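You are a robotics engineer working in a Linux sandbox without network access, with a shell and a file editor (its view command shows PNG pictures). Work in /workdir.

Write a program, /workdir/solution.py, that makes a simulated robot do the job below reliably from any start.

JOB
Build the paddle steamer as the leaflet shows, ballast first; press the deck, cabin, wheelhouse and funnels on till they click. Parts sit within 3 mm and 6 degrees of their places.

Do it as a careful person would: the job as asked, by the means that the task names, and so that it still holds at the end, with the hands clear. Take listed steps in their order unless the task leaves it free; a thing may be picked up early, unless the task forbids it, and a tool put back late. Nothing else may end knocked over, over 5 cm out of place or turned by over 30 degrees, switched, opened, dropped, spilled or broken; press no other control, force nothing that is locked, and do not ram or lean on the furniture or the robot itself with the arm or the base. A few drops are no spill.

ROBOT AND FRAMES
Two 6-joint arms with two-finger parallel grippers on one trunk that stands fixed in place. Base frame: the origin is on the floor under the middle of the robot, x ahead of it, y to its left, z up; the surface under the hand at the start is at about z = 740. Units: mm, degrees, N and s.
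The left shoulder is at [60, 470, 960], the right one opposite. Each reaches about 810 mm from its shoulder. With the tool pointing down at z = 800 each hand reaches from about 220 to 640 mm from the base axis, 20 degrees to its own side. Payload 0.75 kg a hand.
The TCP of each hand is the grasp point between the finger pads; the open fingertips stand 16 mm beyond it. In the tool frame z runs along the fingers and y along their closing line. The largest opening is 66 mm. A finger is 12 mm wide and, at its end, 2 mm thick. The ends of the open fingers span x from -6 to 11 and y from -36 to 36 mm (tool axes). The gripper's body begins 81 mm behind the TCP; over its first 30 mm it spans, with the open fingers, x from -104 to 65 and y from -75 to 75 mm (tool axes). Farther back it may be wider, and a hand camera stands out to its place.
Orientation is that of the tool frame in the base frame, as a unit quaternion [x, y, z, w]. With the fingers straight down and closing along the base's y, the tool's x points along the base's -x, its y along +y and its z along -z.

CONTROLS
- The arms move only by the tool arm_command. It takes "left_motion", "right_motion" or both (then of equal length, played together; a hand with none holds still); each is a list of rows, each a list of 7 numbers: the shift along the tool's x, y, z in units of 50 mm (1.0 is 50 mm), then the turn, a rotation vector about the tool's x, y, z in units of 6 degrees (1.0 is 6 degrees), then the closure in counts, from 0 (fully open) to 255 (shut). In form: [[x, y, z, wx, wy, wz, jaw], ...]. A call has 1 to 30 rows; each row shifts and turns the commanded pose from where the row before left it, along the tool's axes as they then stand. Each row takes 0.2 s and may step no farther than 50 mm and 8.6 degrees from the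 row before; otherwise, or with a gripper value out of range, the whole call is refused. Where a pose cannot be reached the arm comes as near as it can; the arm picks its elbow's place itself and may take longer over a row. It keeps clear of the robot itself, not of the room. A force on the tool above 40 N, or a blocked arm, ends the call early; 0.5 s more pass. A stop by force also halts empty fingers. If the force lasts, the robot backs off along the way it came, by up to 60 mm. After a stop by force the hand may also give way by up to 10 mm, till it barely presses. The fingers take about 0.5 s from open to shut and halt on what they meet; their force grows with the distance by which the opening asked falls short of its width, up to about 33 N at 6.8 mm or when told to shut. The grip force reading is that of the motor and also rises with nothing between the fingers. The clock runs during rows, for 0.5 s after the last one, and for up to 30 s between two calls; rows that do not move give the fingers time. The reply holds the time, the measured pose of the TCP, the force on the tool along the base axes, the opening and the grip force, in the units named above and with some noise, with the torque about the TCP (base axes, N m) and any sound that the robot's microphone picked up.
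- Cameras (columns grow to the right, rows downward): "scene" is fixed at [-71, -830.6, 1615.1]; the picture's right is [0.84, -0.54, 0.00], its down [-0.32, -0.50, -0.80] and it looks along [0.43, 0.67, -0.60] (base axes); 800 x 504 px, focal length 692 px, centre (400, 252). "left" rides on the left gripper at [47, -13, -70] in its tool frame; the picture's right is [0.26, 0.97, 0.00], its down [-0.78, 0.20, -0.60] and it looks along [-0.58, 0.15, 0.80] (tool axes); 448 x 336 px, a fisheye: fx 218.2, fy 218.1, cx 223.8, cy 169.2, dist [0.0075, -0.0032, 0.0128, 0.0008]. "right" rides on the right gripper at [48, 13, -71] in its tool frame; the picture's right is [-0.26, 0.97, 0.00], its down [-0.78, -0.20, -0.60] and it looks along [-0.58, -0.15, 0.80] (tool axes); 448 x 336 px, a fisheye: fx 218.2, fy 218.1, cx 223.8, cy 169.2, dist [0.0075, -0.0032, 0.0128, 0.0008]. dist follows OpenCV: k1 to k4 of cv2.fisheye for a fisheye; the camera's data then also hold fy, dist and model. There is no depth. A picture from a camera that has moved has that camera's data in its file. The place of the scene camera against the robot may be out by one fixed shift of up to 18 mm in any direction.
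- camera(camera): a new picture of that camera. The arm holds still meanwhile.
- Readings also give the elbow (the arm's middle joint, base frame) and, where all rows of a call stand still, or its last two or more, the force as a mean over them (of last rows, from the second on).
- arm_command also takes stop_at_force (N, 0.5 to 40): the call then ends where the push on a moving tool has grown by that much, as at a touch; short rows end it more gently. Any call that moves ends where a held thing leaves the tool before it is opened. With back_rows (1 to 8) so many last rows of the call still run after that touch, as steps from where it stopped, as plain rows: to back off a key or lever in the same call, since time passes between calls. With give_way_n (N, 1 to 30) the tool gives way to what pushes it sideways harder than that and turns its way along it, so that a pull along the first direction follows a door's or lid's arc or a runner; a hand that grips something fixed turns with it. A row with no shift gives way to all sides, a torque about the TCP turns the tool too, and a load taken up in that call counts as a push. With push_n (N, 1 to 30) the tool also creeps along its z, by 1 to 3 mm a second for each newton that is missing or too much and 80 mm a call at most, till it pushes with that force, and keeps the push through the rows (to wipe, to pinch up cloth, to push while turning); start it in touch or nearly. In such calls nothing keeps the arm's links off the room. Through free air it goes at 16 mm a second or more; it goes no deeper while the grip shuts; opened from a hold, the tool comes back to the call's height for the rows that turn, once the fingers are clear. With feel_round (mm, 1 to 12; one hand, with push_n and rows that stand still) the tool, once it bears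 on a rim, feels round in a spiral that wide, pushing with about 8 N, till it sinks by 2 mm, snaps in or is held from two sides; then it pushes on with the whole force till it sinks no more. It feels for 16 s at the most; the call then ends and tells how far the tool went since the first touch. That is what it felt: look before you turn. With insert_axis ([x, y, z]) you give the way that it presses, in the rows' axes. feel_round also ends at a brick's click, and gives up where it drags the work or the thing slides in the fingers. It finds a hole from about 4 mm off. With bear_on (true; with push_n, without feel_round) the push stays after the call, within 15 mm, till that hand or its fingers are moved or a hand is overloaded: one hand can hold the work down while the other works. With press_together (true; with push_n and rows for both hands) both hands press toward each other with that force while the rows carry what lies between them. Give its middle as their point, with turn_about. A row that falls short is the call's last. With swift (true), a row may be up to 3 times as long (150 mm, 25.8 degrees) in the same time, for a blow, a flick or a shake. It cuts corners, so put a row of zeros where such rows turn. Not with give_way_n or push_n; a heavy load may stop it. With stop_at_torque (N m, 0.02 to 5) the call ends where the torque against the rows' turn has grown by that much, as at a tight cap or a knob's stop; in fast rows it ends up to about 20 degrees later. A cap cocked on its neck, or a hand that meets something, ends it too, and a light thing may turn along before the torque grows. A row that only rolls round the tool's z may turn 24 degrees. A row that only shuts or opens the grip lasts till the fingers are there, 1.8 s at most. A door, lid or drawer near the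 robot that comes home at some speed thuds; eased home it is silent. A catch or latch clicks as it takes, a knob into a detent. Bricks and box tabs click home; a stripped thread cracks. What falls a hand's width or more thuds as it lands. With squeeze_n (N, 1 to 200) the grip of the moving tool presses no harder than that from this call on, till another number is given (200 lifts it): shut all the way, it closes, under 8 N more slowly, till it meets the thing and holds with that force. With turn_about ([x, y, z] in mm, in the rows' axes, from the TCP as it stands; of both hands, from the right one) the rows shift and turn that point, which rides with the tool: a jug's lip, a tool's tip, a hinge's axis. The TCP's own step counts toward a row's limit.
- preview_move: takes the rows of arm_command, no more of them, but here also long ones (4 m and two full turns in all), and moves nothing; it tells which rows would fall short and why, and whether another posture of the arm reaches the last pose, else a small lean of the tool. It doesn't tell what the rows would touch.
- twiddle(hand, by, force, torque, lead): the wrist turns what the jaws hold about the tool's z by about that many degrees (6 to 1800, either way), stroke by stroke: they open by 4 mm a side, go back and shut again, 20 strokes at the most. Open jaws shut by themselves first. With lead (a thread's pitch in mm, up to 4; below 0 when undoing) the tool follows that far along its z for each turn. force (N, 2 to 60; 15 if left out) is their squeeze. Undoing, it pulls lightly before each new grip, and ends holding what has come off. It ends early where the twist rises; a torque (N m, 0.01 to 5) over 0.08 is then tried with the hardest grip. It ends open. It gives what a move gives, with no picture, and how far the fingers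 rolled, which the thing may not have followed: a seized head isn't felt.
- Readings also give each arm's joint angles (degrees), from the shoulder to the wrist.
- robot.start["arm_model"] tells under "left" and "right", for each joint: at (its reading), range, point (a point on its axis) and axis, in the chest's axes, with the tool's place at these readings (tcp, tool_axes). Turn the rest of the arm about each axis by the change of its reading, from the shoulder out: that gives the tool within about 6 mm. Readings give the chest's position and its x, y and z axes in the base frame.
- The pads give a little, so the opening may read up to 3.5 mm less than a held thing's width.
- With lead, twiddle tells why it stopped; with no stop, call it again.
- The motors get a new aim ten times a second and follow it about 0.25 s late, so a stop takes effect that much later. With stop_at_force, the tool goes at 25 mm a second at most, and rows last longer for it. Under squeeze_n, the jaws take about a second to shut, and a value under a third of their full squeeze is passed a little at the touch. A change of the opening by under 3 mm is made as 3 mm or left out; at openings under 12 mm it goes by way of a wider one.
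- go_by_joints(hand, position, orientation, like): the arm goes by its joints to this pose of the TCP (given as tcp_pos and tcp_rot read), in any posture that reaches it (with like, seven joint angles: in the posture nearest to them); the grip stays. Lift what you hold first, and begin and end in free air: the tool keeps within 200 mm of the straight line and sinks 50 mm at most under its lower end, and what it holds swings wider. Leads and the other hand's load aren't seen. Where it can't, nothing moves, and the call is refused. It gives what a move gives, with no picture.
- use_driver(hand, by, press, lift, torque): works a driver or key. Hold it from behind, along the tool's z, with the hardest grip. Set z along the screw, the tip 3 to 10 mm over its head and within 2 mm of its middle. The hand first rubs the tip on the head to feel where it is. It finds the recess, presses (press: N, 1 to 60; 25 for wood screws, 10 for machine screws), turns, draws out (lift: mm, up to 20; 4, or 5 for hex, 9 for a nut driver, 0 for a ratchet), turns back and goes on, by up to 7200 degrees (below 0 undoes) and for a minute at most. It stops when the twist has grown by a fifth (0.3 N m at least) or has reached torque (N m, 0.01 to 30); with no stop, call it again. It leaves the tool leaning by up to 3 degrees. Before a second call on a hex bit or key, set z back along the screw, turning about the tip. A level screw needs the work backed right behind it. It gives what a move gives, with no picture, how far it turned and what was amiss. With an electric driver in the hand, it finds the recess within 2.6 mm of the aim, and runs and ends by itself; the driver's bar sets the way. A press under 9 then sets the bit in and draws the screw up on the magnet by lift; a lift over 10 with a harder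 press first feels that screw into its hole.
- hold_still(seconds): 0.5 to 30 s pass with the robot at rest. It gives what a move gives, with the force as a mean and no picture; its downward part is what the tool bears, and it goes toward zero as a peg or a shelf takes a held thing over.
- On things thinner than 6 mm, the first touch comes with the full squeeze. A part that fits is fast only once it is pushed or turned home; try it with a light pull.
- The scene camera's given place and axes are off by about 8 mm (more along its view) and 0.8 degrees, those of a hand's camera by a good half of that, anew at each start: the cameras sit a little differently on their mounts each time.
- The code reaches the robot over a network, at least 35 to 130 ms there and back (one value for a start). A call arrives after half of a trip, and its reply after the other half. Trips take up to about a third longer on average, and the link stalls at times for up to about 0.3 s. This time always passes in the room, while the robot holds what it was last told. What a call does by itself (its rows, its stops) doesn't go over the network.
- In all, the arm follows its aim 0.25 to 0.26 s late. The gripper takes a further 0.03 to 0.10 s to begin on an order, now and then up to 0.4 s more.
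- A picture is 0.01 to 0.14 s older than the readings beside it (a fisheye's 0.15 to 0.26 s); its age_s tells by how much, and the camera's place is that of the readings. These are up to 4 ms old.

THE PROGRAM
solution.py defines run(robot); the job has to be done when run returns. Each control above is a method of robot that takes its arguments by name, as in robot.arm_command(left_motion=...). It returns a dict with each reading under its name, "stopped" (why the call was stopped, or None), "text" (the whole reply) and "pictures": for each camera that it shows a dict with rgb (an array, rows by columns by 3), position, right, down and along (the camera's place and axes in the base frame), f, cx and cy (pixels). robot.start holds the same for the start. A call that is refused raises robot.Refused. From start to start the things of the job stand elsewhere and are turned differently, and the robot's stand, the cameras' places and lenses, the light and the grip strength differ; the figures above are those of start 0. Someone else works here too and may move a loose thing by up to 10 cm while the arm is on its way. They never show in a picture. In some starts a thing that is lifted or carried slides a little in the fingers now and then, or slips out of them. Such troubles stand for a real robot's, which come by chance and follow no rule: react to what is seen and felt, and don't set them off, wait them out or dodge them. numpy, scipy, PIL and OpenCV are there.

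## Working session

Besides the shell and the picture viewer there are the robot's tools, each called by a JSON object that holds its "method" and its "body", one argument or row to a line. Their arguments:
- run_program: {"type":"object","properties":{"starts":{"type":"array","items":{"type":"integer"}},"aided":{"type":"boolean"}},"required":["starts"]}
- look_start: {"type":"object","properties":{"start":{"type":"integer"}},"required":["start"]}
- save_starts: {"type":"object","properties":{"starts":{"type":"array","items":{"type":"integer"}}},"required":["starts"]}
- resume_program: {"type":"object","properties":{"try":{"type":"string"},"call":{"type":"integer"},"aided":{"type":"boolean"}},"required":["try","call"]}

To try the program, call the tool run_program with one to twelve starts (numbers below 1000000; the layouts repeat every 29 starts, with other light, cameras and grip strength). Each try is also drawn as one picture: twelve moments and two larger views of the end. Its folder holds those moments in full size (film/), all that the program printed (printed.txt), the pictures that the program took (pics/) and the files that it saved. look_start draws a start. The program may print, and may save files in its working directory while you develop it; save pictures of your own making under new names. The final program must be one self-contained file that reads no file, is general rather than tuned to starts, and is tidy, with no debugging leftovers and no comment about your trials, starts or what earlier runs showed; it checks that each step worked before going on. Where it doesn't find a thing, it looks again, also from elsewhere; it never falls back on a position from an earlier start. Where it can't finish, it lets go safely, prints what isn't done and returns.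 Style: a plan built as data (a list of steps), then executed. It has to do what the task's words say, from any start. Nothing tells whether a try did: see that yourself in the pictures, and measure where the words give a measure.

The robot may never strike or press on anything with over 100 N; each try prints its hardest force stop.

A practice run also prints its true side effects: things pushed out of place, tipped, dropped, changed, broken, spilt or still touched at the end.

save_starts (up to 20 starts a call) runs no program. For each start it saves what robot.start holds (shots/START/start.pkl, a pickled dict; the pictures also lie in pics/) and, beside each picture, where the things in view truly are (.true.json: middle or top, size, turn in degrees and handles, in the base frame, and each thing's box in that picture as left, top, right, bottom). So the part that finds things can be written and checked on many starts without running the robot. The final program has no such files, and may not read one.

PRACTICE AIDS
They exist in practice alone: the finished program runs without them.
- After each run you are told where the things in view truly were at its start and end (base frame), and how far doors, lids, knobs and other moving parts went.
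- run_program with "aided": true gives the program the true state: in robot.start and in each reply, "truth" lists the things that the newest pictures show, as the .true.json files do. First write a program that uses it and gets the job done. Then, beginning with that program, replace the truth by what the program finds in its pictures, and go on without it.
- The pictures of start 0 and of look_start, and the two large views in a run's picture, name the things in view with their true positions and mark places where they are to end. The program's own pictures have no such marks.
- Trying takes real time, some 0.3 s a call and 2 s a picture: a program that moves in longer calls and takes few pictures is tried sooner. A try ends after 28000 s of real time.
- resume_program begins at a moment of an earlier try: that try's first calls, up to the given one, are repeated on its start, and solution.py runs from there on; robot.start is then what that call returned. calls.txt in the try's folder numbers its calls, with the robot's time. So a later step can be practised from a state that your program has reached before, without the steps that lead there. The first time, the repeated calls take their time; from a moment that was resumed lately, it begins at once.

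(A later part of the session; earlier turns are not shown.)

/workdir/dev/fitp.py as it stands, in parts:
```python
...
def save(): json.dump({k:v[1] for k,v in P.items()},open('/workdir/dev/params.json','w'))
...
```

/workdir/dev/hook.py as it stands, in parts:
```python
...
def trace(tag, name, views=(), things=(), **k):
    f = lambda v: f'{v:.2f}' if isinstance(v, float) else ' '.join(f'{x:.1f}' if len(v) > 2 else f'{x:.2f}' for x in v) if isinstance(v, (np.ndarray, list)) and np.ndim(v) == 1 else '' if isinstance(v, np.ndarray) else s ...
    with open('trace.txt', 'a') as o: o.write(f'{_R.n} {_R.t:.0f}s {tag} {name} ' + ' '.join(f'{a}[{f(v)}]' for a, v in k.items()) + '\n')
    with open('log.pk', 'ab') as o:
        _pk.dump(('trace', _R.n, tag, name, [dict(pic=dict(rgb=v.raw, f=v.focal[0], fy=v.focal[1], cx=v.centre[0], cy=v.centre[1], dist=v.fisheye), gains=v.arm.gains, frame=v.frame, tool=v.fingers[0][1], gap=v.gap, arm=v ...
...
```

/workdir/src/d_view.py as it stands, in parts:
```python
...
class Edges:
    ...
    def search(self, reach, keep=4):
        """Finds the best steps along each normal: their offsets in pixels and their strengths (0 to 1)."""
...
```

{"method": "run_program", "body": {
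  "starts": [203,204,205,206,207,208,209,210,211,212]
}}

```text
start 203: the program ran to its end; ended at 1659 s after 789 calls; force stops 0; side effects: none; picture: runs/035_start203/film.png
truly, at the start (base frame, mm): toy steamer hull middle [540.0, 2.0, 760.0], turned -152.0 degrees; ballast block middle [508.0, 385.0, 758.0], turned -94.0 degrees; ballast block middle [558.0, 307.0, 758.0], turned -20.0 degrees; paddle wheel middle [519.0, 481.0, 774.0], turned -94.0 degrees; funnel top middle [496.0, -137.0, 747.0], turned -128.0 degrees; toy lifebuoy middle [500.0, -195.0, 760.0], turned -90.0 degrees; toy barrel middle [308.0, -262.0, 754.0], turned 124.0 degrees; funnel top middle [580.0, -275.0, 755.0], turned -90.0 degrees; toy lifebuoy middle [500.0, -275.0, 760.0], turned -90.0 degrees; toy barrel middle [446.0, -198.0, 762.0], turned -27.0 degrees; toy mast middle [610.0, -360.0, 796.0], turned -90.0 degrees; toy pennant middle [372.0, -291.0, 751.0], turned 117.0 degrees; steamer deck middle [719.0, 394.0, 761.0], turned -94.0 degrees; steamer cabin middle [618.0, 458.0, 770.0], turned -94.0 degrees; wheelhouse middle [609.0, 328.0, 763.0], turned -94.0 degrees; steamer funnel middle [646.0, -236.0, 758.0], turned -175.0 degrees
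truly, at the end (base frame, mm): toy steamer hull middle [278.0, -19.0, 760.0], turned -90.0 degrees; paddle wheel middle [279.0, 98.0, 770.0], turned -90.0 degrees; funnel top middle [278.0, 12.0, 852.0], turned 53.0 degrees; toy lifebuoy middle [255.0, 46.0, 783.0], turned 135.0 degrees; toy barrel middle [256.0, -86.0, 792.0], turned 105.0 degrees; funnel top middle [278.0, -14.0, 852.0], turned 135.0 degrees; toy lifebuoy middle [301.0, 46.0, 783.0], turned 151.0 degrees; toy barrel middle [300.0, -87.0, 792.0], turned 1.0 degrees; steamer deck middle [278.0, -43.0, 781.0], turned -90.0 degrees; steamer cabin middle [278.0, -19.0, 800.0], turned -91.0 degrees; wheelhouse middle [278.0, -47.0, 823.0], turned -90.0 degrees; steamer funnel middle [278.0, 12.0, 831.0], turned 31.0 degrees; steamer funnel middle [278.0, -15.0, 831.0], turned 1.0 degrees; small toy parts board middle [540.0, -280.0, 751.0], turned -90.0 degrees; large toy parts board middle [619.0, 403.0, 746.0], turned -94.0 degrees
aft ballast: the ballast is not where it was
aft funnel: the right arm fell short: stopped in row 16 (right hand): the held thing left the tool; th
aft funnel: the funnel has slid in the fingers
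aft funnel: the right arm fell short: stopped in row 30 (right hand): the held thing left the tool; th
The paddle steamer is built.

start 204: the program ran to its end; ended at 1475 s after 740 calls; force stops 0; side effects: none; picture: runs/035_start204/film.png
truly, at the start (base frame, mm): toy steamer hull middle [519.0, 18.0, 760.0], turned -150.0 degrees; ballast block middle [535.0, 274.0, 758.0], turned -87.0 degrees; ballast block middle [567.0, 194.0, 758.0], turned 97.0 degrees; paddle wheel middle [535.0, 371.0, 774.0], turned -87.0 degrees; funnel top middle [500.0, -241.0, 752.0], turned -159.0 degrees; toy lifebuoy middle [500.0, -295.0, 760.0], turned -90.0 degrees; toy barrel middle [340.0, -499.0, 754.0], turned -79.0 degrees; funnel top middle [580.0, -375.0, 755.0], turned -90.0 degrees; toy lifebuoy middle [500.0, -375.0, 760.0], turned -90.0 degrees; toy barrel middle [367.0, -445.0, 754.0], turned -153.0 degrees; toy mast middle [610.0, -460.0, 796.0], turned -90.0 degrees; toy pennant middle [402.0, -303.0, 759.0], turned -32.0 degrees; steamer deck middle [743.0, 308.0, 761.0], turned -87.0 degrees; steamer cabin middle [635.0, 360.0, 770.0], turned -87.0 degrees; wheelhouse middle [646.0, 200.0, 763.0], turned -42.0 degrees; steamer funnel middle [694.0, -344.0, 758.0], turned 95.0 degrees
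truly, at the end (base frame, mm): toy steamer hull middle [276.0, -19.0, 760.0], turned -90.0 degrees; paddle wheel middle [275.0, 97.0, 770.0], turned 90.0 degrees; funnel top middle [276.0, -15.0, 852.0], turned -145.0 degrees; toy lifebuoy middle [252.0, 46.0, 783.0], turned 151.0 degrees; toy barrel middle [297.0, -87.0, 792.0], turned -154.0 degrees; funnel top middle [276.0, 12.0, 852.0], turned -151.0 degrees; toy lifebuoy middle [300.0, 46.0, 783.0], turned 30.0 degrees; toy barrel middle [253.0, -87.0, 792.0], turned 175.0 degrees; toy mast middle [276.0, -121.0, 826.0], turned -30.0 degrees; toy pennant middle [276.0, -109.0, 859.0], turned -90.0 degrees; steamer deck middle [276.0, -43.0, 781.0], turned -90.0 degrees; steamer cabin middle [276.0, -19.0, 800.0], turned -90.0 degrees; wheelhouse middle [276.0, -47.0, 823.0], turned -90.0 degrees; steamer funnel middle [276.0, -15.0, 831.0], turned -135.0 degrees; steamer funnel middle [276.0, 12.0, 831.0], turned 11.0 degrees; small toy parts board middle [540.0, -380.0, 751.0], turned -90.0 degrees
hull: the hull is not where it was
The paddle steamer is built.

start 205: the program ran to its end; ended at 1463 s after 772 calls; force stops 0; side effects: none; picture: runs/035_start205/film.png
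truly, at the start (base frame, mm): toy steamer hull middle [509.0, -18.0, 760.0], turned -118.0 degrees; ballast block middle [523.0, 294.0, 758.0], turned -102.0 degrees; ballast block middle [524.0, 231.0, 758.0], turned -52.0 degrees; paddle wheel middle [548.0, 387.0, 774.0], turned -102.0 degrees; funnel top middle [577.0, -304.0, 755.0], turned -91.0 degrees; toy lifebuoy middle [497.0, -303.0, 760.0], turned -91.0 degrees; toy barrel middle [342.0, -481.0, 750.0], turned -94.0 degrees; funnel top middle [576.0, -384.0, 755.0], turned -91.0 degrees; toy lifebuoy middle [496.0, -383.0, 760.0], turned -91.0 degrees; toy barrel middle [349.0, -322.0, 750.0], turned 92.0 degrees; toy mast middle [605.0, -469.0, 796.0], turned -91.0 degrees; toy pennant middle [434.0, -382.0, 759.0], turned 5.0 degrees; steamer deck middle [734.0, 274.0, 761.0], turned -102.0 degrees; steamer cabin middle [642.0, 351.0, 770.0], turned -102.0 degrees; wheelhouse middle [625.0, 192.0, 763.0], turned 18.0 degrees; steamer funnel middle [647.0, -334.0, 758.0], turned -56.0 degrees
truly, at the end (base frame, mm): toy steamer hull middle [272.0, -18.0, 760.0], turned -90.0 degrees; paddle wheel middle [273.0, 99.0, 770.0], turned -90.0 degrees; funnel top middle [272.0, 13.0, 852.0], turned -46.0 degrees; toy lifebuoy middle [297.0, 48.0, 783.0], turned 89.0 degrees; toy barrel middle [294.0, -85.0, 792.0], turned 19.0 degrees; funnel top middle [272.0, -13.0, 852.0], turned 104.0 degrees; toy lifebuoy middle [249.0, 47.0, 783.0], turned -136.0 degrees; toy barrel middle [250.0, -85.0, 792.0], turned 17.0 degrees; toy mast middle [272.0, -120.0, 826.0], turned -152.0 degrees; toy pennant middle [272.0, -109.0, 859.0], turned -91.0 degrees; steamer deck middle [272.0, -42.0, 781.0], turned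 -90.0 degrees; steamer cabin middle [272.0, -18.0, 800.0], turned -90.0 degrees; wheelhouse middle [272.0, -46.0, 823.0], turned -91.0 degrees; steamer funnel middle [272.0, -14.0, 831.0], turned -14.0 degrees; steamer funnel middle [272.0, 13.0, 831.0], turned 134.0 degrees; small toy parts board middle [536.0, -388.0, 751.0], turned -91.0 degrees
The paddle steamer is built.

start 206: the program ran to its end; ended at 1529 s after 783 calls; force stops 0; side effects: none; picture: runs/035_start206/film.png
truly, at the start (base frame, mm): toy steamer hull middle [490.0, 67.0, 760.0], turned -148.0 degrees; ballast block middle [460.0, 494.0, 750.0], turned -99.0 degrees; ballast block middle [521.0, 324.0, 758.0], turned 86.0 degrees; paddle wheel middle [543.0, 446.0, 774.0], turned -90.0 degrees; funnel top middle [561.0, -211.0, 755.0], turned 116.0 degrees; toy lifebuoy middle [500.0, -195.0, 760.0], turned -90.0 degrees; toy barrel middle [427.0, -366.0, 762.0], turned 57.0 degrees; funnel top middle [624.0, -203.0, 755.0], turned 151.0 degrees; toy lifebuoy middle [500.0, -275.0, 760.0], turned -90.0 degrees; toy barrel middle [355.0, -392.0, 750.0], turned -83.0 degrees; toy mast middle [610.0, -360.0, 796.0], turned -90.0 degrees; toy pennant middle [363.0, -273.0, 744.0], turned 82.0 degrees; steamer deck middle [749.0, 373.0, 761.0], turned -90.0 degrees; steamer cabin middle [643.0, 430.0, 770.0], turned -90.0 degrees; wheelhouse middle [612.0, 288.0, 763.0], turned 25.0 degrees; steamer funnel middle [663.0, -234.0, 758.0], turned -112.0 degrees
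truly, at the end (base frame, mm): toy steamer hull middle [277.0, -20.0, 760.0], turned -90.0 degrees; paddle wheel middle [277.0, 96.0, 770.0], turned 90.0 degrees; funnel top middle [277.0, 11.0, 852.0], turned 25.0 degrees; toy lifebuoy middle [300.0, 43.0, 783.0], turned 91.0 degrees; toy barrel middle [255.0, -88.0, 792.0], turned -49.0 degrees; funnel top middle [276.0, -17.0, 852.0], turned -149.0 degrees; toy lifebuoy middle [253.0, 44.0, 783.0], turned 120.0 degrees; toy barrel middle [299.0, -89.0, 792.0], turned 26.0 degrees; toy mast middle [277.0, -122.0, 826.0], turned 13.0 degrees; toy pennant middle [277.0, -111.0, 859.0], turned -91.0 degrees; steamer deck middle [277.0, -44.0, 781.0], turned -90.0 degrees; steamer cabin middle [277.0, -20.0, 800.0], turned -90.0 degrees; wheelhouse middle [277.0, -48.0, 823.0], turned -90.0 degrees; steamer funnel middle [277.0, 11.0, 831.0], turned 167.0 degrees; steamer funnel middle [277.0, -16.0, 831.0], turned -2.0 degrees; small toy parts board middle [540.0, -280.0, 751.0], turned -90.0 degrees
fore ballast: the ballast is not where it was
cabin: the cabin has slid in the fingers
pennant: the fingers missed the pennant
The paddle steamer is built.

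start 207: the program ran to its end; ended at 2268 s after 1072 calls; force stops 0; side effects: none; picture: runs/035_start207/film.png
truly, at the start (base frame, mm): toy steamer hull middle [482.0, 13.0, 760.0], turned -48.0 degrees; ballast block middle [540.0, 338.0, 758.0], turned -81.0 degrees; ballast block middle [540.0, 286.0, 758.0], turned 3.0 degrees; paddle wheel middle [530.0, 434.0, 774.0], turned -81.0 degrees; funnel top middle [580.0, -195.0, 755.0], turned -90.0 degrees; toy lifebuoy middle [500.0, -195.0, 760.0], turned -90.0 degrees; toy barrel middle [491.0, -424.0, 754.0], turned 88.0 degrees; funnel top middle [580.0, -275.0, 755.0], turned -90.0 degrees; toy lifebuoy middle [500.0, -275.0, 760.0], turned -90.0 degrees; toy barrel middle [241.0, -314.0, 754.0], turned 51.0 degrees; toy mast middle [610.0, -360.0, 796.0], turned -90.0 degrees; toy pennant middle [433.0, -338.0, 759.0], turned -169.0 degrees; steamer deck middle [744.0, 393.0, 761.0], turned -81.0 degrees; steamer cabin middle [631.0, 433.0, 770.0], turned -81.0 degrees; wheelhouse middle [614.0, 270.0, 763.0], turned -53.0 degrees; steamer funnel middle [572.0, -238.0, 758.0], turned -69.0 degrees
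truly, at the end (base frame, mm): toy steamer hull middle [279.0, -13.0, 760.0], turned -90.0 degrees; paddle wheel middle [280.0, 103.0, 770.0], turned -90.0 degrees; funnel top middle [279.0, -10.0, 852.0], turned 148.0 degrees; toy lifebuoy middle [304.0, 51.0, 783.0], turned 91.0 degrees; toy barrel middle [301.0, -81.0, 792.0], turned -95.0 degrees; funnel top middle [280.0, 19.0, 852.0], turned 26.0 degrees; toy lifebuoy middle [256.0, 52.0, 783.0], turned 120.0 degrees; toy barrel middle [257.0, -81.0, 792.0], turned -68.0 degrees; toy mast middle [278.0, -115.0, 826.0], turned -164.0 degrees; steamer deck middle [279.0, -37.0, 781.0], turned -90.0 degrees; steamer cabin middle [279.0, -13.0, 800.0], turned -90.0 degrees; wheelhouse middle [279.0, -41.0, 823.0], turned -91.0 degrees; steamer funnel middle [280.0, 18.0, 831.0], turned -44.0 degrees; steamer funnel middle [279.0, -9.0, 831.0], turned 68.0 degrees; small toy parts board middle [542.0, -279.0, 751.0], turned -90.0 degrees; large toy parts board middle [645.0, 379.0, 746.0], turned -81.0 degrees
aft funnel: the funnel has slid in the fingers
pennant: the boat is not where it was
pennant: the boat is not where it was
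pennant: the boat is not where it was
pennant: the boat is not where it was
pennant: the boat is not where it was
pennant: the boat is not where it was
pennant: the boat is not where it was
pennant: the boat is not where it was
pennant: the boat is not where it was
pennant: the boat is not where it was
pennant: the boat is not where it was
pennant: the boat is not where it was
pennant: the boat is not where it was
pennant: the boat is not where it was
pennant: the boat is not where it was
pennant: the boat is not where it was
pennant: the boat is not where it was
pennant: the boat is not where it was
pennant: the boat is not where it was
pennant: the boat is not where it was
Stopping: the pennant could not be fitted.
Not done: pennant

start 208: the program ran to its end; ended at 1375 s after 711 calls; force stops 0; side effects: none; picture: runs/035_start208/film.png
truly, at the start (base frame, mm): toy steamer hull middle [531.0, 35.0, 760.0], turned 16.0 degrees; ballast block middle [559.0, 309.0, 758.0], turned 174.0 degrees; ballast block middle [498.0, 235.0, 750.0], turned 45.0 degrees; paddle wheel middle [528.0, 482.0, 774.0], turned -91.0 degrees; funnel top middle [597.0, -233.0, 755.0], turned 80.0 degrees; toy lifebuoy middle [500.0, -195.0, 760.0], turned -90.0 degrees; toy barrel middle [402.0, -397.0, 762.0], turned -163.0 degrees; funnel top middle [580.0, -275.0, 755.0], turned -90.0 degrees; toy lifebuoy middle [500.0, -275.0, 760.0], turned -90.0 degrees; toy barrel middle [458.0, -327.0, 762.0], turned -117.0 degrees; toy mast middle [610.0, -360.0, 796.0], turned -90.0 degrees; toy pennant middle [309.0, -225.0, 751.0], turned -144.0 degrees; steamer deck middle [732.0, 406.0, 761.0], turned -91.0 degrees; steamer cabin middle [628.0,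 464.0, 770.0], turned -91.0 degrees; wheelhouse middle [656.0, 305.0, 763.0], turned -3.0 degrees; steamer funnel middle [662.0, -217.0, 758.0], turned -93.0 degrees
truly, at the end (base frame, mm): toy steamer hull middle [289.0, -17.0, 760.0], turned -90.0 degrees; paddle wheel middle [290.0, 100.0, 770.0], turned -90.0 degrees; funnel top middle [289.0, -13.0, 852.0], turned -106.0 degrees; toy lifebuoy middle [266.0, 47.0, 783.0], turned 90.0 degrees; toy barrel middle [266.0, -84.0, 792.0], turned 135.0 degrees; funnel top middle [289.0, 14.0, 852.0], turned -90.0 degrees; toy lifebuoy middle [313.0, 47.0, 783.0], turned 45.0 degrees; toy mast middle [288.0, -119.0, 826.0], turned -168.0 degrees; toy pennant middle [288.0, -106.0, 859.0], turned -90.0 degrees; steamer deck middle [288.0, -41.0, 781.0], turned -90.0 degrees; steamer cabin middle [289.0, -17.0, 800.0], turned -90.0 degrees; wheelhouse middle [288.0, -45.0, 823.0], turned -91.0 degrees; steamer funnel middle [289.0, 14.0, 831.0], turned -71.0 degrees; steamer funnel middle [289.0, -13.0, 831.0], turned -106.0 degrees; small toy parts board middle [538.0, -281.0, 751.0], turned -90.0 degrees; large toy parts board middle [632.0, 409.0, 746.0], turned -91.0 degrees
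The paddle steamer is built.

start 209: the program ran to its end; ended at 1384 s after 698 calls; force stops 0; side effects: none; picture: runs/035_start209/film.png
truly, at the start (base frame, mm): toy steamer hull middle [553.0, 100.0, 760.0], turned 100.0 degrees; ballast block middle [518.0, 399.0, 758.0], turned -98.0 degrees; ballast block middle [547.0, 312.0, 758.0], turned 109.0 degrees; paddle wheel middle [536.0, 494.0, 774.0], turned -98.0 degrees; funnel top middle [580.0, -195.0, 755.0], turned -90.0 degrees; toy lifebuoy middle [500.0, -195.0, 760.0], turned -90.0 degrees; toy barrel middle [277.0, -297.0, 754.0], turned 80.0 degrees; funnel top middle [609.0, -232.0, 755.0], turned -4.0 degrees; toy lifebuoy middle [500.0, -275.0, 760.0], turned -90.0 degrees; toy barrel middle [433.0, -388.0, 762.0], turned -145.0 degrees; toy mast middle [610.0, -360.0, 796.0], turned -90.0 degrees; toy pennant middle [219.0, -200.0, 751.0], turned -177.0 degrees; steamer deck middle [729.0, 392.0, 761.0], turned -98.0 degrees; steamer cabin middle [633.0, 463.0, 770.0], turned -98.0 degrees; wheelhouse middle [485.0, 278.0, 758.0], turned -107.0 degrees; steamer funnel middle [662.0, -232.0, 758.0], turned -31.0 degrees
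truly, at the end (base frame, mm): toy steamer hull middle [279.0, -19.0, 760.0], turned -91.0 degrees; paddle wheel middle [281.0, 98.0, 770.0], turned -91.0 degrees; funnel top middle [279.0, -16.0, 852.0], turned 179.0 degrees; toy lifebuoy middle [305.0, 43.0, 783.0], turned 89.0 degrees; toy barrel middle [257.0, -87.0, 792.0], turned 78.0 degrees; funnel top middle [280.0, 12.0, 852.0], turned 57.0 degrees; toy lifebuoy middle [257.0, 46.0, 783.0], turned 149.0 degrees; toy barrel middle [301.0, -87.0, 792.0], turned 156.0 degrees; toy mast middle [278.0, -121.0, 826.0], turned -167.0 degrees; toy pennant middle [278.0, -110.0, 859.0], turned -91.0 degrees; steamer deck middle [279.0, -43.0, 781.0], turned -91.0 degrees; steamer cabin middle [279.0, -19.0, 800.0], turned -91.0 degrees; wheelhouse middle [279.0, -47.0, 823.0], turned 89.0 degrees; steamer funnel middle [280.0, 12.0, 831.0], turned -100.0 degrees; small toy parts board middle [542.0, -280.0, 751.0], turned -90.0 degrees; large toy parts board middle [630.0, 408.0, 746.0], turned -98.0 degrees
The paddle steamer is built.

start 210: the program ran to its end; ended at 1440 s after 732 calls; force stops 0; side effects: none; picture: runs/035_start210/film.png
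truly, at the start (base frame, mm): toy steamer hull middle [548.0, -12.0, 760.0], turned -69.0 degrees; ballast block middle [518.0, 299.0, 758.0], turned -84.0 degrees; ballast block middle [525.0, 230.0, 758.0], turned -84.0 degrees; paddle wheel middle [513.0, 396.0, 774.0], turned -84.0 degrees; funnel top middle [678.0, -260.0, 755.0], turned 60.0 degrees; toy lifebuoy middle [500.0, -245.0, 760.0], turned -90.0 degrees; toy barrel middle [499.0, -447.0, 762.0], turned -82.0 degrees; funnel top middle [576.0, -250.0, 755.0], turned -140.0 degrees; toy lifebuoy middle [500.0, -325.0, 760.0], turned -90.0 degrees; toy barrel middle [365.0, -465.0, 754.0], turned 61.0 degrees; toy mast middle [610.0, -410.0, 796.0], turned -90.0 degrees; toy pennant middle [368.0, -344.0, 751.0], turned -116.0 degrees; steamer deck middle [724.0, 345.0, 761.0], turned -84.0 degrees; steamer cabin middle [614.0, 390.0, 770.0], turned -84.0 degrees; wheelhouse middle [575.0, 225.0, 763.0], turned -124.0 degrees; steamer funnel middle [633.0, -286.0, 758.0], turned -100.0 degrees
truly, at the end (base frame, mm): toy steamer hull middle [279.0, -17.0, 760.0], turned -90.0 degrees; paddle wheel middle [280.0, 100.0, 770.0], turned -90.0 degrees; funnel top middle [280.0, -12.0, 852.0], turned 178.0 degrees; toy lifebuoy middle [303.0, 47.0, 783.0], turned -89.0 degrees; toy barrel middle [258.0, -84.0, 792.0], turned -82.0 degrees; funnel top middle [279.0, 15.0, 852.0], turned -20.0 degrees; toy lifebuoy middle [256.0, 49.0, 783.0], turned 104.0 degrees; toy barrel middle [302.0, -84.0, 792.0], turned 151.0 degrees; steamer deck middle [280.0, -41.0, 781.0], turned -90.0 degrees; steamer cabin middle [279.0, -17.0, 800.0], turned -90.0 degrees; wheelhouse middle [280.0, -45.0, 823.0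], turned 90.0 degrees; steamer funnel middle [279.0, 14.0, 831.0], turned -50.0 degrees; steamer funnel middle [279.0, -13.0, 831.0], turned 46.0 degrees; small toy parts board middle [539.0, -330.0, 751.0], turned -90.0 degrees; large toy parts board middle [625.0, 336.0, 746.0], turned -84.0 degrees
paddle wheel: the wheel has slid in the fingers
The paddle steamer is built.

start 211: the program ran to its end; ended at 1605 s after 743 calls; force stops 0; side effects: none; picture: runs/035_start211/film.png
truly, at the start (base frame, mm): toy steamer hull middle [517.0, 13.0, 760.0], turned 29.0 degrees; ballast block middle [494.0, 348.0, 758.0], turned -7.0 degrees; ballast block middle [491.0, 298.0, 756.0], turned 39.0 degrees; paddle wheel middle [543.0, 501.0, 774.0], turned -103.0 degrees; funnel top middle [563.0, -231.0, 755.0], turned -42.0 degrees; toy lifebuoy middle [500.0, -195.0, 760.0], turned -90.0 degrees; toy barrel middle [341.0, -193.0, 754.0], turned 0.0 degrees; funnel top middle [618.0, -227.0, 755.0], turned -88.0 degrees; toy lifebuoy middle [500.0, -275.0, 760.0], turned -90.0 degrees; toy barrel middle [264.0, -261.0, 754.0], turned 73.0 degrees; toy mast middle [610.0, -360.0, 796.0], turned -90.0 degrees; toy pennant middle [511.0, -423.0, 751.0], turned 176.0 degrees; steamer deck middle [726.0, 385.0, 761.0], turned -103.0 degrees; steamer cabin middle [636.0, 463.0, 770.0], turned -103.0 degrees; wheelhouse middle [610.0, 319.0, 763.0], turned 112.0 degrees; steamer funnel middle [498.0, -121.0, 750.0], turned 107.0 degrees
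truly, at the end (base frame, mm): toy steamer hull middle [277.0, -6.0, 760.0], turned -89.0 degrees; paddle wheel middle [274.0, 111.0, 770.0], turned -89.0 degrees; funnel top middle [277.0, 25.0, 852.0], turned -117.0 degrees; toy lifebuoy middle [252.0, 58.0, 783.0], turned 151.0 degrees; toy barrel middle [301.0, -73.0, 792.0], turned -92.0 degrees; funnel top middle [277.0, -3.0, 852.0], turned -178.0 degrees; toy lifebuoy middle [300.0, 60.0, 783.0], turned 166.0 degrees; toy barrel middle [257.0, -74.0, 792.0], turned -14.0 degrees; toy mast middle [280.0, -108.0, 826.0], turned -166.0 degrees; toy pennant middle [280.0, -96.0, 859.0], turned -89.0 degrees; steamer deck middle [278.0, -30.0, 781.0], turned -89.0 degrees; steamer cabin middle [277.0, -6.0, 800.0], turned -89.0 degrees; wheelhouse middle [278.0, -34.0, 823.0], turned 91.0 degrees; steamer funnel middle [277.0, 25.0, 831.0], turned 137.0 degrees; steamer funnel middle [277.0, -2.0, 831.0], turned 5.0 degrees; small toy parts board middle [539.0, -280.0, 751.0], turned -90.0 degrees
pennant: the boat is not where it was
pennant: the boat is not where it was
The paddle steamer is built.

start 212: the program ran to its end; ended at 1436 s after 716 calls; force stops 0; side effects: none; picture: runs/035_start212/film.png
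truly, at the start (base frame, mm): toy steamer hull middle [495.0, 39.0, 760.0], turned -10.0 degrees; ballast block middle [498.0, 360.0, 758.0], turned -106.0 degrees; ballast block middle [515.0, 300.0, 758.0], turned 17.0 degrees; paddle wheel middle [529.0, 451.0, 774.0], turned -106.0 degrees; funnel top middle [580.0, -245.0, 755.0], turned -90.0 degrees; toy lifebuoy middle [500.0, -245.0, 760.0], turned -90.0 degrees; toy barrel middle [470.0, -395.0, 762.0], turned -17.0 degrees; funnel top middle [542.0, -277.0, 755.0], turned -168.0 degrees; toy lifebuoy middle [500.0, -325.0, 760.0], turned -90.0 degrees; toy barrel middle [349.0, -396.0, 750.0], turned -90.0 degrees; toy mast middle [610.0, -410.0, 796.0], turned -90.0 degrees; toy pennant middle [459.0, -249.0, 759.0], turned 89.0 degrees; steamer deck middle [707.0, 325.0, 761.0], turned -106.0 degrees; steamer cabin middle [621.0, 408.0, 770.0], turned -106.0 degrees; wheelhouse middle [585.0, 268.0, 763.0], turned 158.0 degrees; steamer funnel middle [660.0, -245.0, 771.0], turned -90.0 degrees
truly, at the end (base frame, mm): toy steamer hull middle [272.0, -17.0, 760.0], turned -89.0 degrees; paddle wheel middle [271.0, 99.0, 770.0], turned 91.0 degrees; funnel top middle [272.0, -14.0, 852.0], turned 12.0 degrees; toy lifebuoy middle [296.0, 48.0, 783.0], turned 1.0 degrees; toy barrel middle [295.0, -85.0, 792.0], turned 178.0 degrees; funnel top middle [272.0, 13.0, 852.0], turned 133.0 degrees; toy lifebuoy middle [248.0, 47.0, 783.0], turned 151.0 degrees; toy barrel middle [251.0, -85.0, 792.0], turned -123.0 degrees; toy mast middle [273.0, -119.0, 826.0], turned -29.0 degrees; toy pennant middle [273.0, -108.0, 859.0], turned -89.0 degrees; steamer deck middle [272.0, -41.0, 781.0], turned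 -89.0 degrees; steamer cabin middle [272.0, -17.0, 800.0], turned -89.0 degrees; wheelhouse middle [272.0, -45.0, 823.0], turned 91.0 degrees; steamer funnel middle [272.0, -13.0, 831.0], turned -14.0 degrees; steamer funnel middle [272.0, 14.0, 831.0], turned -61.0 degrees; small toy parts board middle [540.0, -330.0, 751.0], turned -90.0 degrees
hull: the left arm fell short: stopped in row 6 (left hand): the held thing left the tool; the c
The paddle steamer is built.
```

```bash
cd /workdir; ls runs/035_start207 runs/035_start207/pics | tail -30; ls runs/035_start207/pics | wc -l; tail -30 runs/035_start207/calls.txt | cut -c1-150; cat dev/hook.py | head -120
```

```text
932_right.json
932_right.png
937_left.json
937_left.png
940_left.json
940_left.png
945_right.json
945_right.png
950_left.json
950_left.png
953_left.json
953_left.png
959_right.json
959_right.png
964_left.json
964_left.png
967_left.json
967_left.png
972_right.json
972_right.png
977_left.json
977_left.png
980_left.json
980_left.png
985_right.json
985_right.png
993_right.json
993_right.png
996_right.json
996_right.png
470
1043 2202.3 s arm_command
1044 2202.4 s camera
1045 2203.3 s go_by_joints
1046 2207.7 s arm_command
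1047 2207.8 s camera
1048 2212.4 s go_by_joints
1049 2218.1 s arm_command
1050 2218.9 s go_by_joints
1051 2223.6 s arm_command
1052 2223.7 s camera
1053 2224.9 s go_by_joints
1054 2229.5 s arm_command
1055 2230.3 s go_by_joints
1056 2235.3 s arm_command
1057 2235.4 s camera
1058 2236.3 s go_by_joints
1059 2240.8 s arm_command
1060 2240.9 s camera
1061 2245.2 s go_by_joints
1062 2250.8 s arm_command
1063 2251.7 s go_by_joints
1064 2255.5 s arm_command
1065 2255.6 s camera
1066 2256.6 s go_by_joints
1067 2258.2 s arm_command
1068 2260.2 s arm_command
1069 2261.4 s arm_command
1070 2262.6 s arm_command
1071 2264.4 s arm_command
1072 2268.3 s arm_command
import pickle as _pk, os as _os, time as _time
np.set_printoptions(suppress=True, precision=2, linewidth=200)
def _dump(o):
    if isinstance(o, Kind): return ('K', o.name)
    if isinstance(o, _Proxy): return ('R',)
    if isinstance(o, (Builder, Room, Arm, Thing, Pinch)):
        if id(o) in _seen: return ('ref', id(o))
        _seen.add(id(o)); return ('O', type(o).__name__, id(o), {k: _dump(v) for k, v in vars(o).items() if k not in ('views', 'sounds')})
    if isinstance(o, list): return ('L', [_dump(x) for x in o])
    if isinstance(o, dict): return ('D', {k: _dump(v) for k, v in o.items()})
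    return ('V', o)
def _load(d, robot, memo):
    if d[0] == 'K': return KINDS[d[1]]
    if d[0] == 'R': return robot
    if d[0] == 'ref': return memo[d[1]]
    if d[0] == 'O':
        o = memo[d[2]] = object.__new__(globals()[d[1]]); o.clicked = False
        for k, v in d[3].items(): setattr(o, k, _load(v, robot, memo))
        return o
    if d[0] == 'L': return [_load(x, robot, memo) for x in d[1]]
    if d[0] == 'D': return {k: _load(v, robot, memo) for k, v in d[1].items()}
    return d[1]
class _Proxy:
    def __init__(s, robot): s.robot, s.start, s.Refused, s.n, s.t, s.last = robot, robot.start, robot.Refused, 0, robot.start['time'], robot.start; s.mark, s.step = 10**6, None
    def __getattr__(s, name):
        def call(**k):
            if s.n - getattr(s, 'mark') > 260: raise _Stop
            s.n += 1; r = getattr(s.robot, name)(**k); s.t = r.get('time', s.t); s.last = r
            with open('log.pk', 'ab') as f: _pk.dump(('call', s.n, name, k, {a: b for a, b in r.items() if a != 'pictures'}), f)
            heard = [l for l in r['text'].split('\n') if any(w in l.lower() for w in ('heard', 'sound', 'click', 'thud', 'microphone'))]
            if heard or r.get('stopped'): trace('  !', f"{r.get('stopped') or ''} {heard}"[:200])
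            return r
        return call
def trace(tag, name, views=(), things=(), **k):
    f = lambda v: f'{v:.2f}' if isinstance(v, float) else ' '.join(f'{x:.1f}' if len(v) > 2 else f'{x:.2f}' for x in v) if isinstance(v, (np.ndarray, list)) and np.ndim(v) == 1 else '' if isinstance(v, np.ndarray) else str(v)
    with open('trace.txt', 'a') as o: o.write(f'{_R.n} {_R.t:.0f}s {tag} {name} ' + ' '.join(f'{a}[{f(v)}]' for a, v in k.items()) + '\n')
    with open('log.pk', 'ab') as o:
        _pk.dump(('trace', _R.n, tag, name, [dict(pic=dict(rgb=v.raw, f=v.focal[0], fy=v.focal[1], cx=v.centre[0], cy=v.centre[1], dist=v.fisheye), gains=v.arm.gains, frame=v.frame, tool=v.fingers[0][1], gap=v.gap, arm=v.arm.name) for v in views], list(things), k), o)
def checkpoint(builder, step):
    global _seen; _seen = set()
    if _R.step != step.name: _R.mark, _R.step = _R.n, step.name
    _pk.dump((_dump(builder), step.name), open(f'cp{_R.n}.pk', 'wb')); trace('==', step.name, cpu=_time.process_time() - _T0)
    if _os.path.exists('/workdir/stop.txt') and (step.name in open('/workdir/stop.txt').read().split('\n') or 'now' in open('/workdir/stop.txt').read()): raise _Stop
class _Stop(Exception): pass
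_run, _survey, _Builder, _carry = run, survey, Builder, Builder.carry_out
def run(robot):
    global _R, survey, Builder, _T0
    _R = _Proxy(robot); _T0 = _time.process_time()
    if robot.start['time'] > 5:
        path = open('/workdir/resume.txt').read().strip(); state, name = _pk.load(open(path, 'rb')); _R.n = int(path.split('cp')[-1][:-3])
        b = _load(state, _R, {}); survey = _Builder.count_parts = lambda *a: None; _Builder.__init__ = lambda s, r: vars(s).update(vars(b))
    try: _run(_R)
    except _Stop: pass
    print(f'calls {_R.n} time {_R.t:.0f} cpu {_time.process_time() - _T0:.0f}')
_aim = Builder.aim
def _biased(self, arm, step, twin):
    seat, view = _aim(self, arm, step, twin)
    return (shifted(seat, np.array(eval(open('/workdir/bias.txt').read()))) if _os.path.exists('/workdir/bias.txt') else seat), view
Builder.aim = _biased
```

View /workdir/runs/035_start207/film.png

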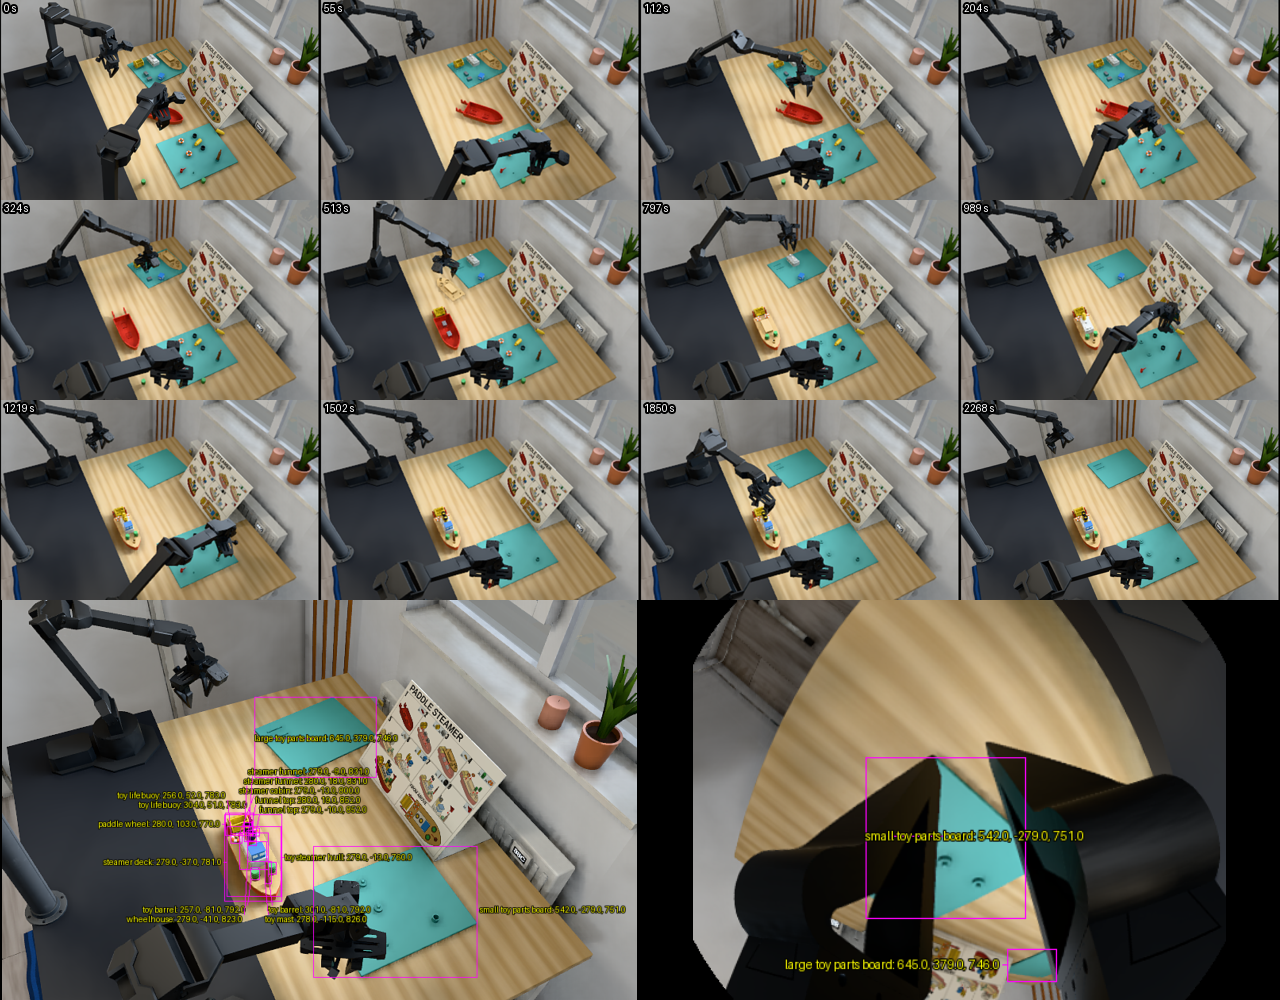

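```bash
cd /workdir; cat mont.py; python - <<'E'
from PIL import Image
import glob
def last(run,n=40):
    fs=sorted(glob.glob(f'runs/{run}/pics/*_right.png'),key=lambda f:int(f.split('/')[-1].split('_')[0]))
    return fs
fs=last('035_start207'); print([f.split('/')[-1][:-10] for f in fs[-45:]])
f2=last('035_start211'); print([f.split('/')[-1][:-10] for f in f2[-20:]])
ims=[Image.open(f) for f in [f for f in fs if f.endswith(('/932_right.png','/945_right.png'))]+f2[-9:-5]]
W=Image.new('RGB',(448*3,336*2))
for i,m in enumerate(ims): W.paste(m,(448*(i%3),336*(i//3)))
W.save('v/m.png')
E
```

```text
import sys, cv2, numpy as np
# usage: mont.py out scale cols files...
out,sc,cols=sys.argv[1],float(sys.argv[2]),int(sys.argv[3])
ims=[]
for f in sys.argv[4:]:
    im=cv2.imread(f); im=cv2.resize(im,None,fx=sc,fy=sc,interpolation=cv2.INTER_CUBIC if sc>1 else cv2.INTER_AREA)
    cv2.putText(im,f.split('/')[-1][:-4],(4,14),0,.5,(0,255,255),1); ims.append(im)
h=max(i.shape[0] for i in ims); w=max(i.shape[1] for i in ims)
ims=[cv2.copyMakeBorder(i,0,h-i.shape[0],0,w-i.shape[1],0) for i in ims]
while len(ims)%cols: ims.append(np.zeros_like(ims[0]))
cv2.imwrite(out,np.vstack([np.hstack(ims[i:i+cols]) for i in range(0,len(ims),cols)]))
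['746', '749', '759', '764', '769', '771', '774', '777', '783', '796', '810', '823', '837', '845', '848', '851', '858', '871', '885', '898', '912', '920', '923', '926', '932', '945', '959', '972', '985', '993', '996', '1000', '1006', '1019', '1032', '1046', '1059', '1067', '1070', '1073', '1079', '1092', '1106', '1119', '1132']
['702', '706', '715', '721', '732', '734', '737', '740', '746', '759', '773', '776', '781', '783', '786', '790', '793', '796', '799', '802']
```

View /workdir/v/m.png

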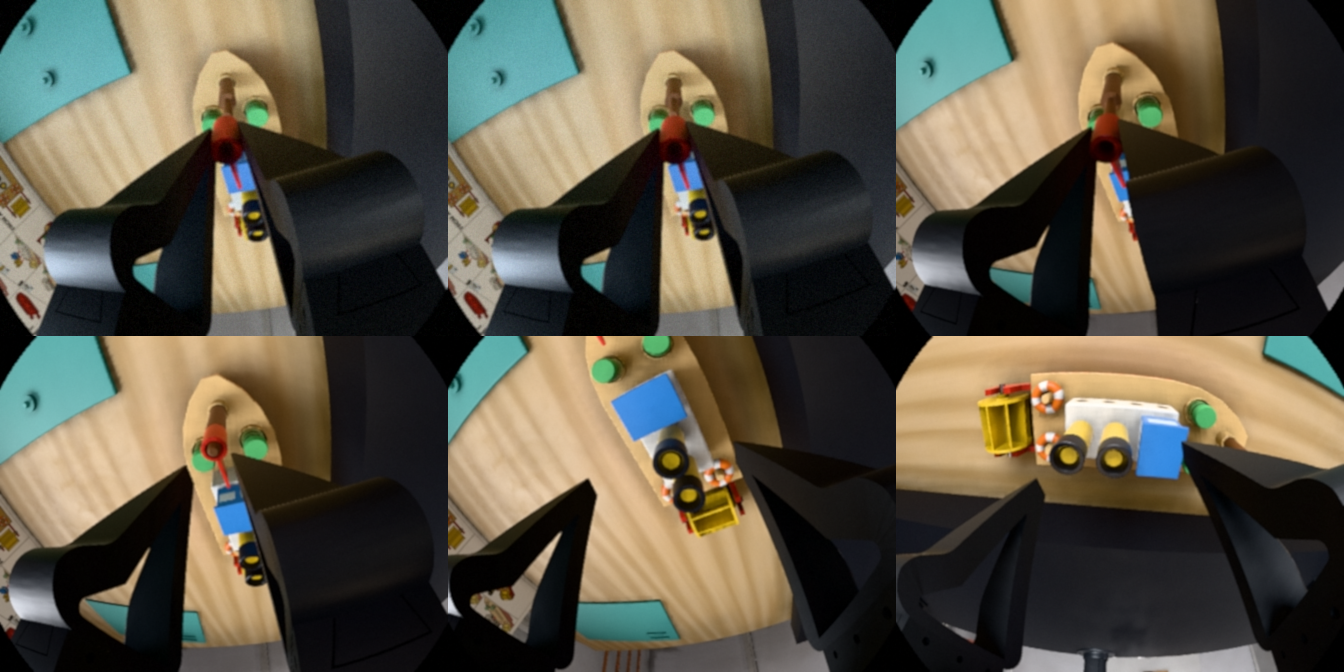

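```bash
cd /workdir; python - <<'E'
import glob,re,collections,numpy as np
D=collections.defaultdict(list)
for f in glob.glob('runs/0[23]*_start*/trace.txt'):
    if int(f.split('/')[1][:3])<23: continue
    step=None
    for l in open(f):
        m=re.search(r'== (.*) cpu',l)
        if m: step=m[1]
        m=re.search(r' boat +q\[(.*?)\] length\[(.*?)\]',l)
        if m: D[step].append((float(m[1]),float(m[2]),f.split('/')[1],l.split()[0]))
for s,v in D.items():
    q=np.array([x[:2] for x in v]); print(s,len(v),np.percentile(q[:,0],[0,5,25,50]).round(2),np.percentile(q[:,1],[0,5,50]).round(0))
print(sorted(D['pennant'])[:12]); print(sorted(D['mast'])[:8])
E
grep -n "DEV" src/o_build.py | cut -c1-220; sed -n 1,60p dev/tv.py
```

```text
fore ballast 144 [0.58 0.72 0.79 0.82] [346. 354. 394.]
aft ballast 144 [0.58 0.63 0.67 0.72] [390. 404. 512.]
paddle wheel 144 [0.56 0.6  0.65 0.7 ] [300. 318. 429.]
deck 194 [0.   0.   0.38 0.51] [  0.   0. 175.]
port barrel 144 [0.3  0.35 0.41 0.45] [346. 382. 575.]
starboard barrel 146 [0.24 0.28 0.32 0.36] [327. 369. 805.]
port lifebuoy 146 [0.34 0.37 0.4  0.42] [ 956.  994. 1076.]
starboard lifebuoy 145 [0.28 0.31 0.36 0.42] [ 556.  653. 1015.]
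cabin 141 [0.21 0.25 0.3  0.4 ] [176. 226. 425.]
aft funnel 141 [0.34 0.36 0.39 0.43] [616. 677. 996.]
fore funnel 141 [0.28 0.42 0.45 0.48] [529. 555. 731.]
wheelhouse 144 [0.3  0.33 0.39 0.43] [392. 501. 861.]
mast 135 [0.23 0.25 0.28 0.29] [298. 356. 534.]
aft funnel top 136 [0.3  0.34 0.38 0.41] [534. 634. 879.]
fore funnel top 137 [0.26 0.33 0.4  0.42] [466. 515. 626.]
pennant 568 [0.21 0.25 0.32 0.36] [ 207.  335. 2591.]
[(0.21, 440.22, '027_start77', '730'), (0.22, 248.81, '027_start64', '751'), (0.22, 265.72, '023_start57', '714'), (0.22, 459.53, '027_start77', '736'), (0.22, 554.65, '034_start106', '761'), (0.22, 569.02, '024_start42', '821'), (0.22, 569.21, '034_start95', '694'), (0.22, 678.22, '034_start95', '708'), (0.23, 207.05, '027_start64', '737'), (0.23, 233.12, '027_start64', '743'), (0.23, 523.5, '024_start42', '815'), (0.23, 551.1, '034_start95', '700')]
[(0.23, 973.38, '024_start34', '651'), (0.24, 455.67, '024_start38', '763'), (0.24, 484.41, '024_start38', '768'), (0.24, 485.26, '034_start95', '589'), (0.24, 682.33, '034_start95', '597'), (0.25, 476.68, '023_start57', '619'), (0.25, 480.65, '023_start57', '625'), (0.25, 977.66, '024_start34', '640')]
58:    trace("held", thing.kind.name, best=best, q=np.array([s for s, _ in found]), change=np.linalg.solve(change, difference(found[best][1], guess)), grip=arm.grip, plumb=arm.plumb)  # DEV
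75:    trace("boat", "", q=found.quality, length=found.length, moved=difference(found.frame, hull.frame), z=found.frame[2, 3] - TABLE)  # DEV
108:    trace("parent", parent.kind.name, q=own.quality, moved=difference(own.frame, parent.frame))  # DEV
149:                    trace("find", kind.name, views, [(t.kind.name, t.frame, t.score) for t in room.loose], score=[round(t.score, 2) for t in room.lying(kind)])  # DEV
158:                    trace("seek", kind.name, views, [(t.kind.name, t.frame, t.score) for t in room.loose])  # DEV
169:        trace("counted", "", [], [(t.kind.name, t.frame, t.score) for t in self.room.loose])  # DEV
176:            trace("reboat", "", views[-2:], [(t.kind.name, t.frame, 0) for t in room.boat], moved=difference(boat_by_colour(room, views[-2:]), room.boat[0].frame))  # DEV
194:            trace("check", step.name, views, [(thing.kind.name, seen.frame, 0)], score=seen.score, off=off)  # DEV
216:        trace("touch", thing.kind.name, spare=self.room.headroom(tips), rise=rise, afloat=afloat, F=np.array(_R.last[arm.name + "_force"]))  # DEV
234:        trace("last", kind.name, [view], [(kind.name, seen.frame, seen.score)], score=seen.score, moved=difference(seen.frame, thing.frame), cost=route.cost, tilt=angle_between(tool[:3, 2], -Z))  # DEV
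245:        before = arm.tool  # DEV
248:        trace("grip", kind.name, gap=arm.gap, width=pinch.width, miss=difference(inverse(tool) @ before, pose()), shut=difference(inverse(before) @ arm.tool, pose()))  # DEV
276:        trace("put", arm.load.kind.name, [view], [(arm.load.kind.name, arm.load.frame, 0)], tilt=angle_between(tool[:3, 2], -Z), at=frame[:3, 3])  # DEV
279:        trace("down", "", miss=difference(arm.tool, tool))  # DEV
291:            trace("lost", step.name, [view], [(t.kind.name, t.frame, 0) for t in room.held + room.boat])  # DEV
294:        trace("aim", step.name, [view], [(t.kind.name, t.frame, 0) for t in room.held + room.boat], off=difference(arm.tool @ held, seat @ held))  # DEV
327:        trace("over", "", off=off())  # DEV
329:        trace("in", "", off=off(), want=step.entry - 5)  # DEV
332:            trace("felt", "", off=off())  # DEV
335:            trace("seat", "", off=off())  # DEV
387:            checkpoint(self, step)  # DEV
392:                trace("MISHAP", str(mishap))  # DEV
406:                    trace("MISHAP", str(mishap))  # DEV
"""tv.py RUN call[,call..] [zoom half] : draws the traced views"""
from ld import *
def entries(run):
    with open(f'/workdir/runs/{run}/log.pk','rb') as f:
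        while True:
            try: yield pickle.load(f)
            except EOFError: return
def mk(d):
    v=View(d['pic'],d['gains']); v.place(d['frame'],fingers(d['gap'],.4),d['tool']); v.gap=d['gap']; return v
def traced(run,calls=None,tags=None):
    for e in entries(run):
        if e[0]=='trace' and e[4] and (calls is None or e[1] in calls) and (tags is None or e[2] in tags):
            yield e[1],e[2],e[3],[mk(d) for d in e[4]],[Thing(KINDS[k],f,score=s) for k,f,s in e[5]],e[6]
if __name__=='__main__':
    ims=[]; args=sys.argv[1:]; plain='p' in args; half=[float(a[1:]) for a in args if a[0]=='z']; args=[a for a in args if a[0] not in 'pz']
    for run,calls in zip(args[::2],args[1::2]):
        for n,tag,name,V,T,k in traced(run,list(map(int,calls.split(',')))):
            for v in V:
                if half:
                    c=[t for t in T if t.kind.name in name] or T; t=min(c,key=lambda t:np.linalg.norm(t.middle-v.eye))
                    im=zoom(v,[] if plain else [t.solid]+[u.solid for u in T if u is not t],t.middle,half[0],400)
                else: im=draw(v,[] if plain else [t.solid for t in T],sc=1.5)
                cv2.putText(im,f'{run[4:]} {n} {tag} {name}',(3,14),0,.5,(255,255,0)); ims.append(im)
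    sheet(ims,min(len(ims),4 if half else 3 if len(ims)!=4 else 2))
```

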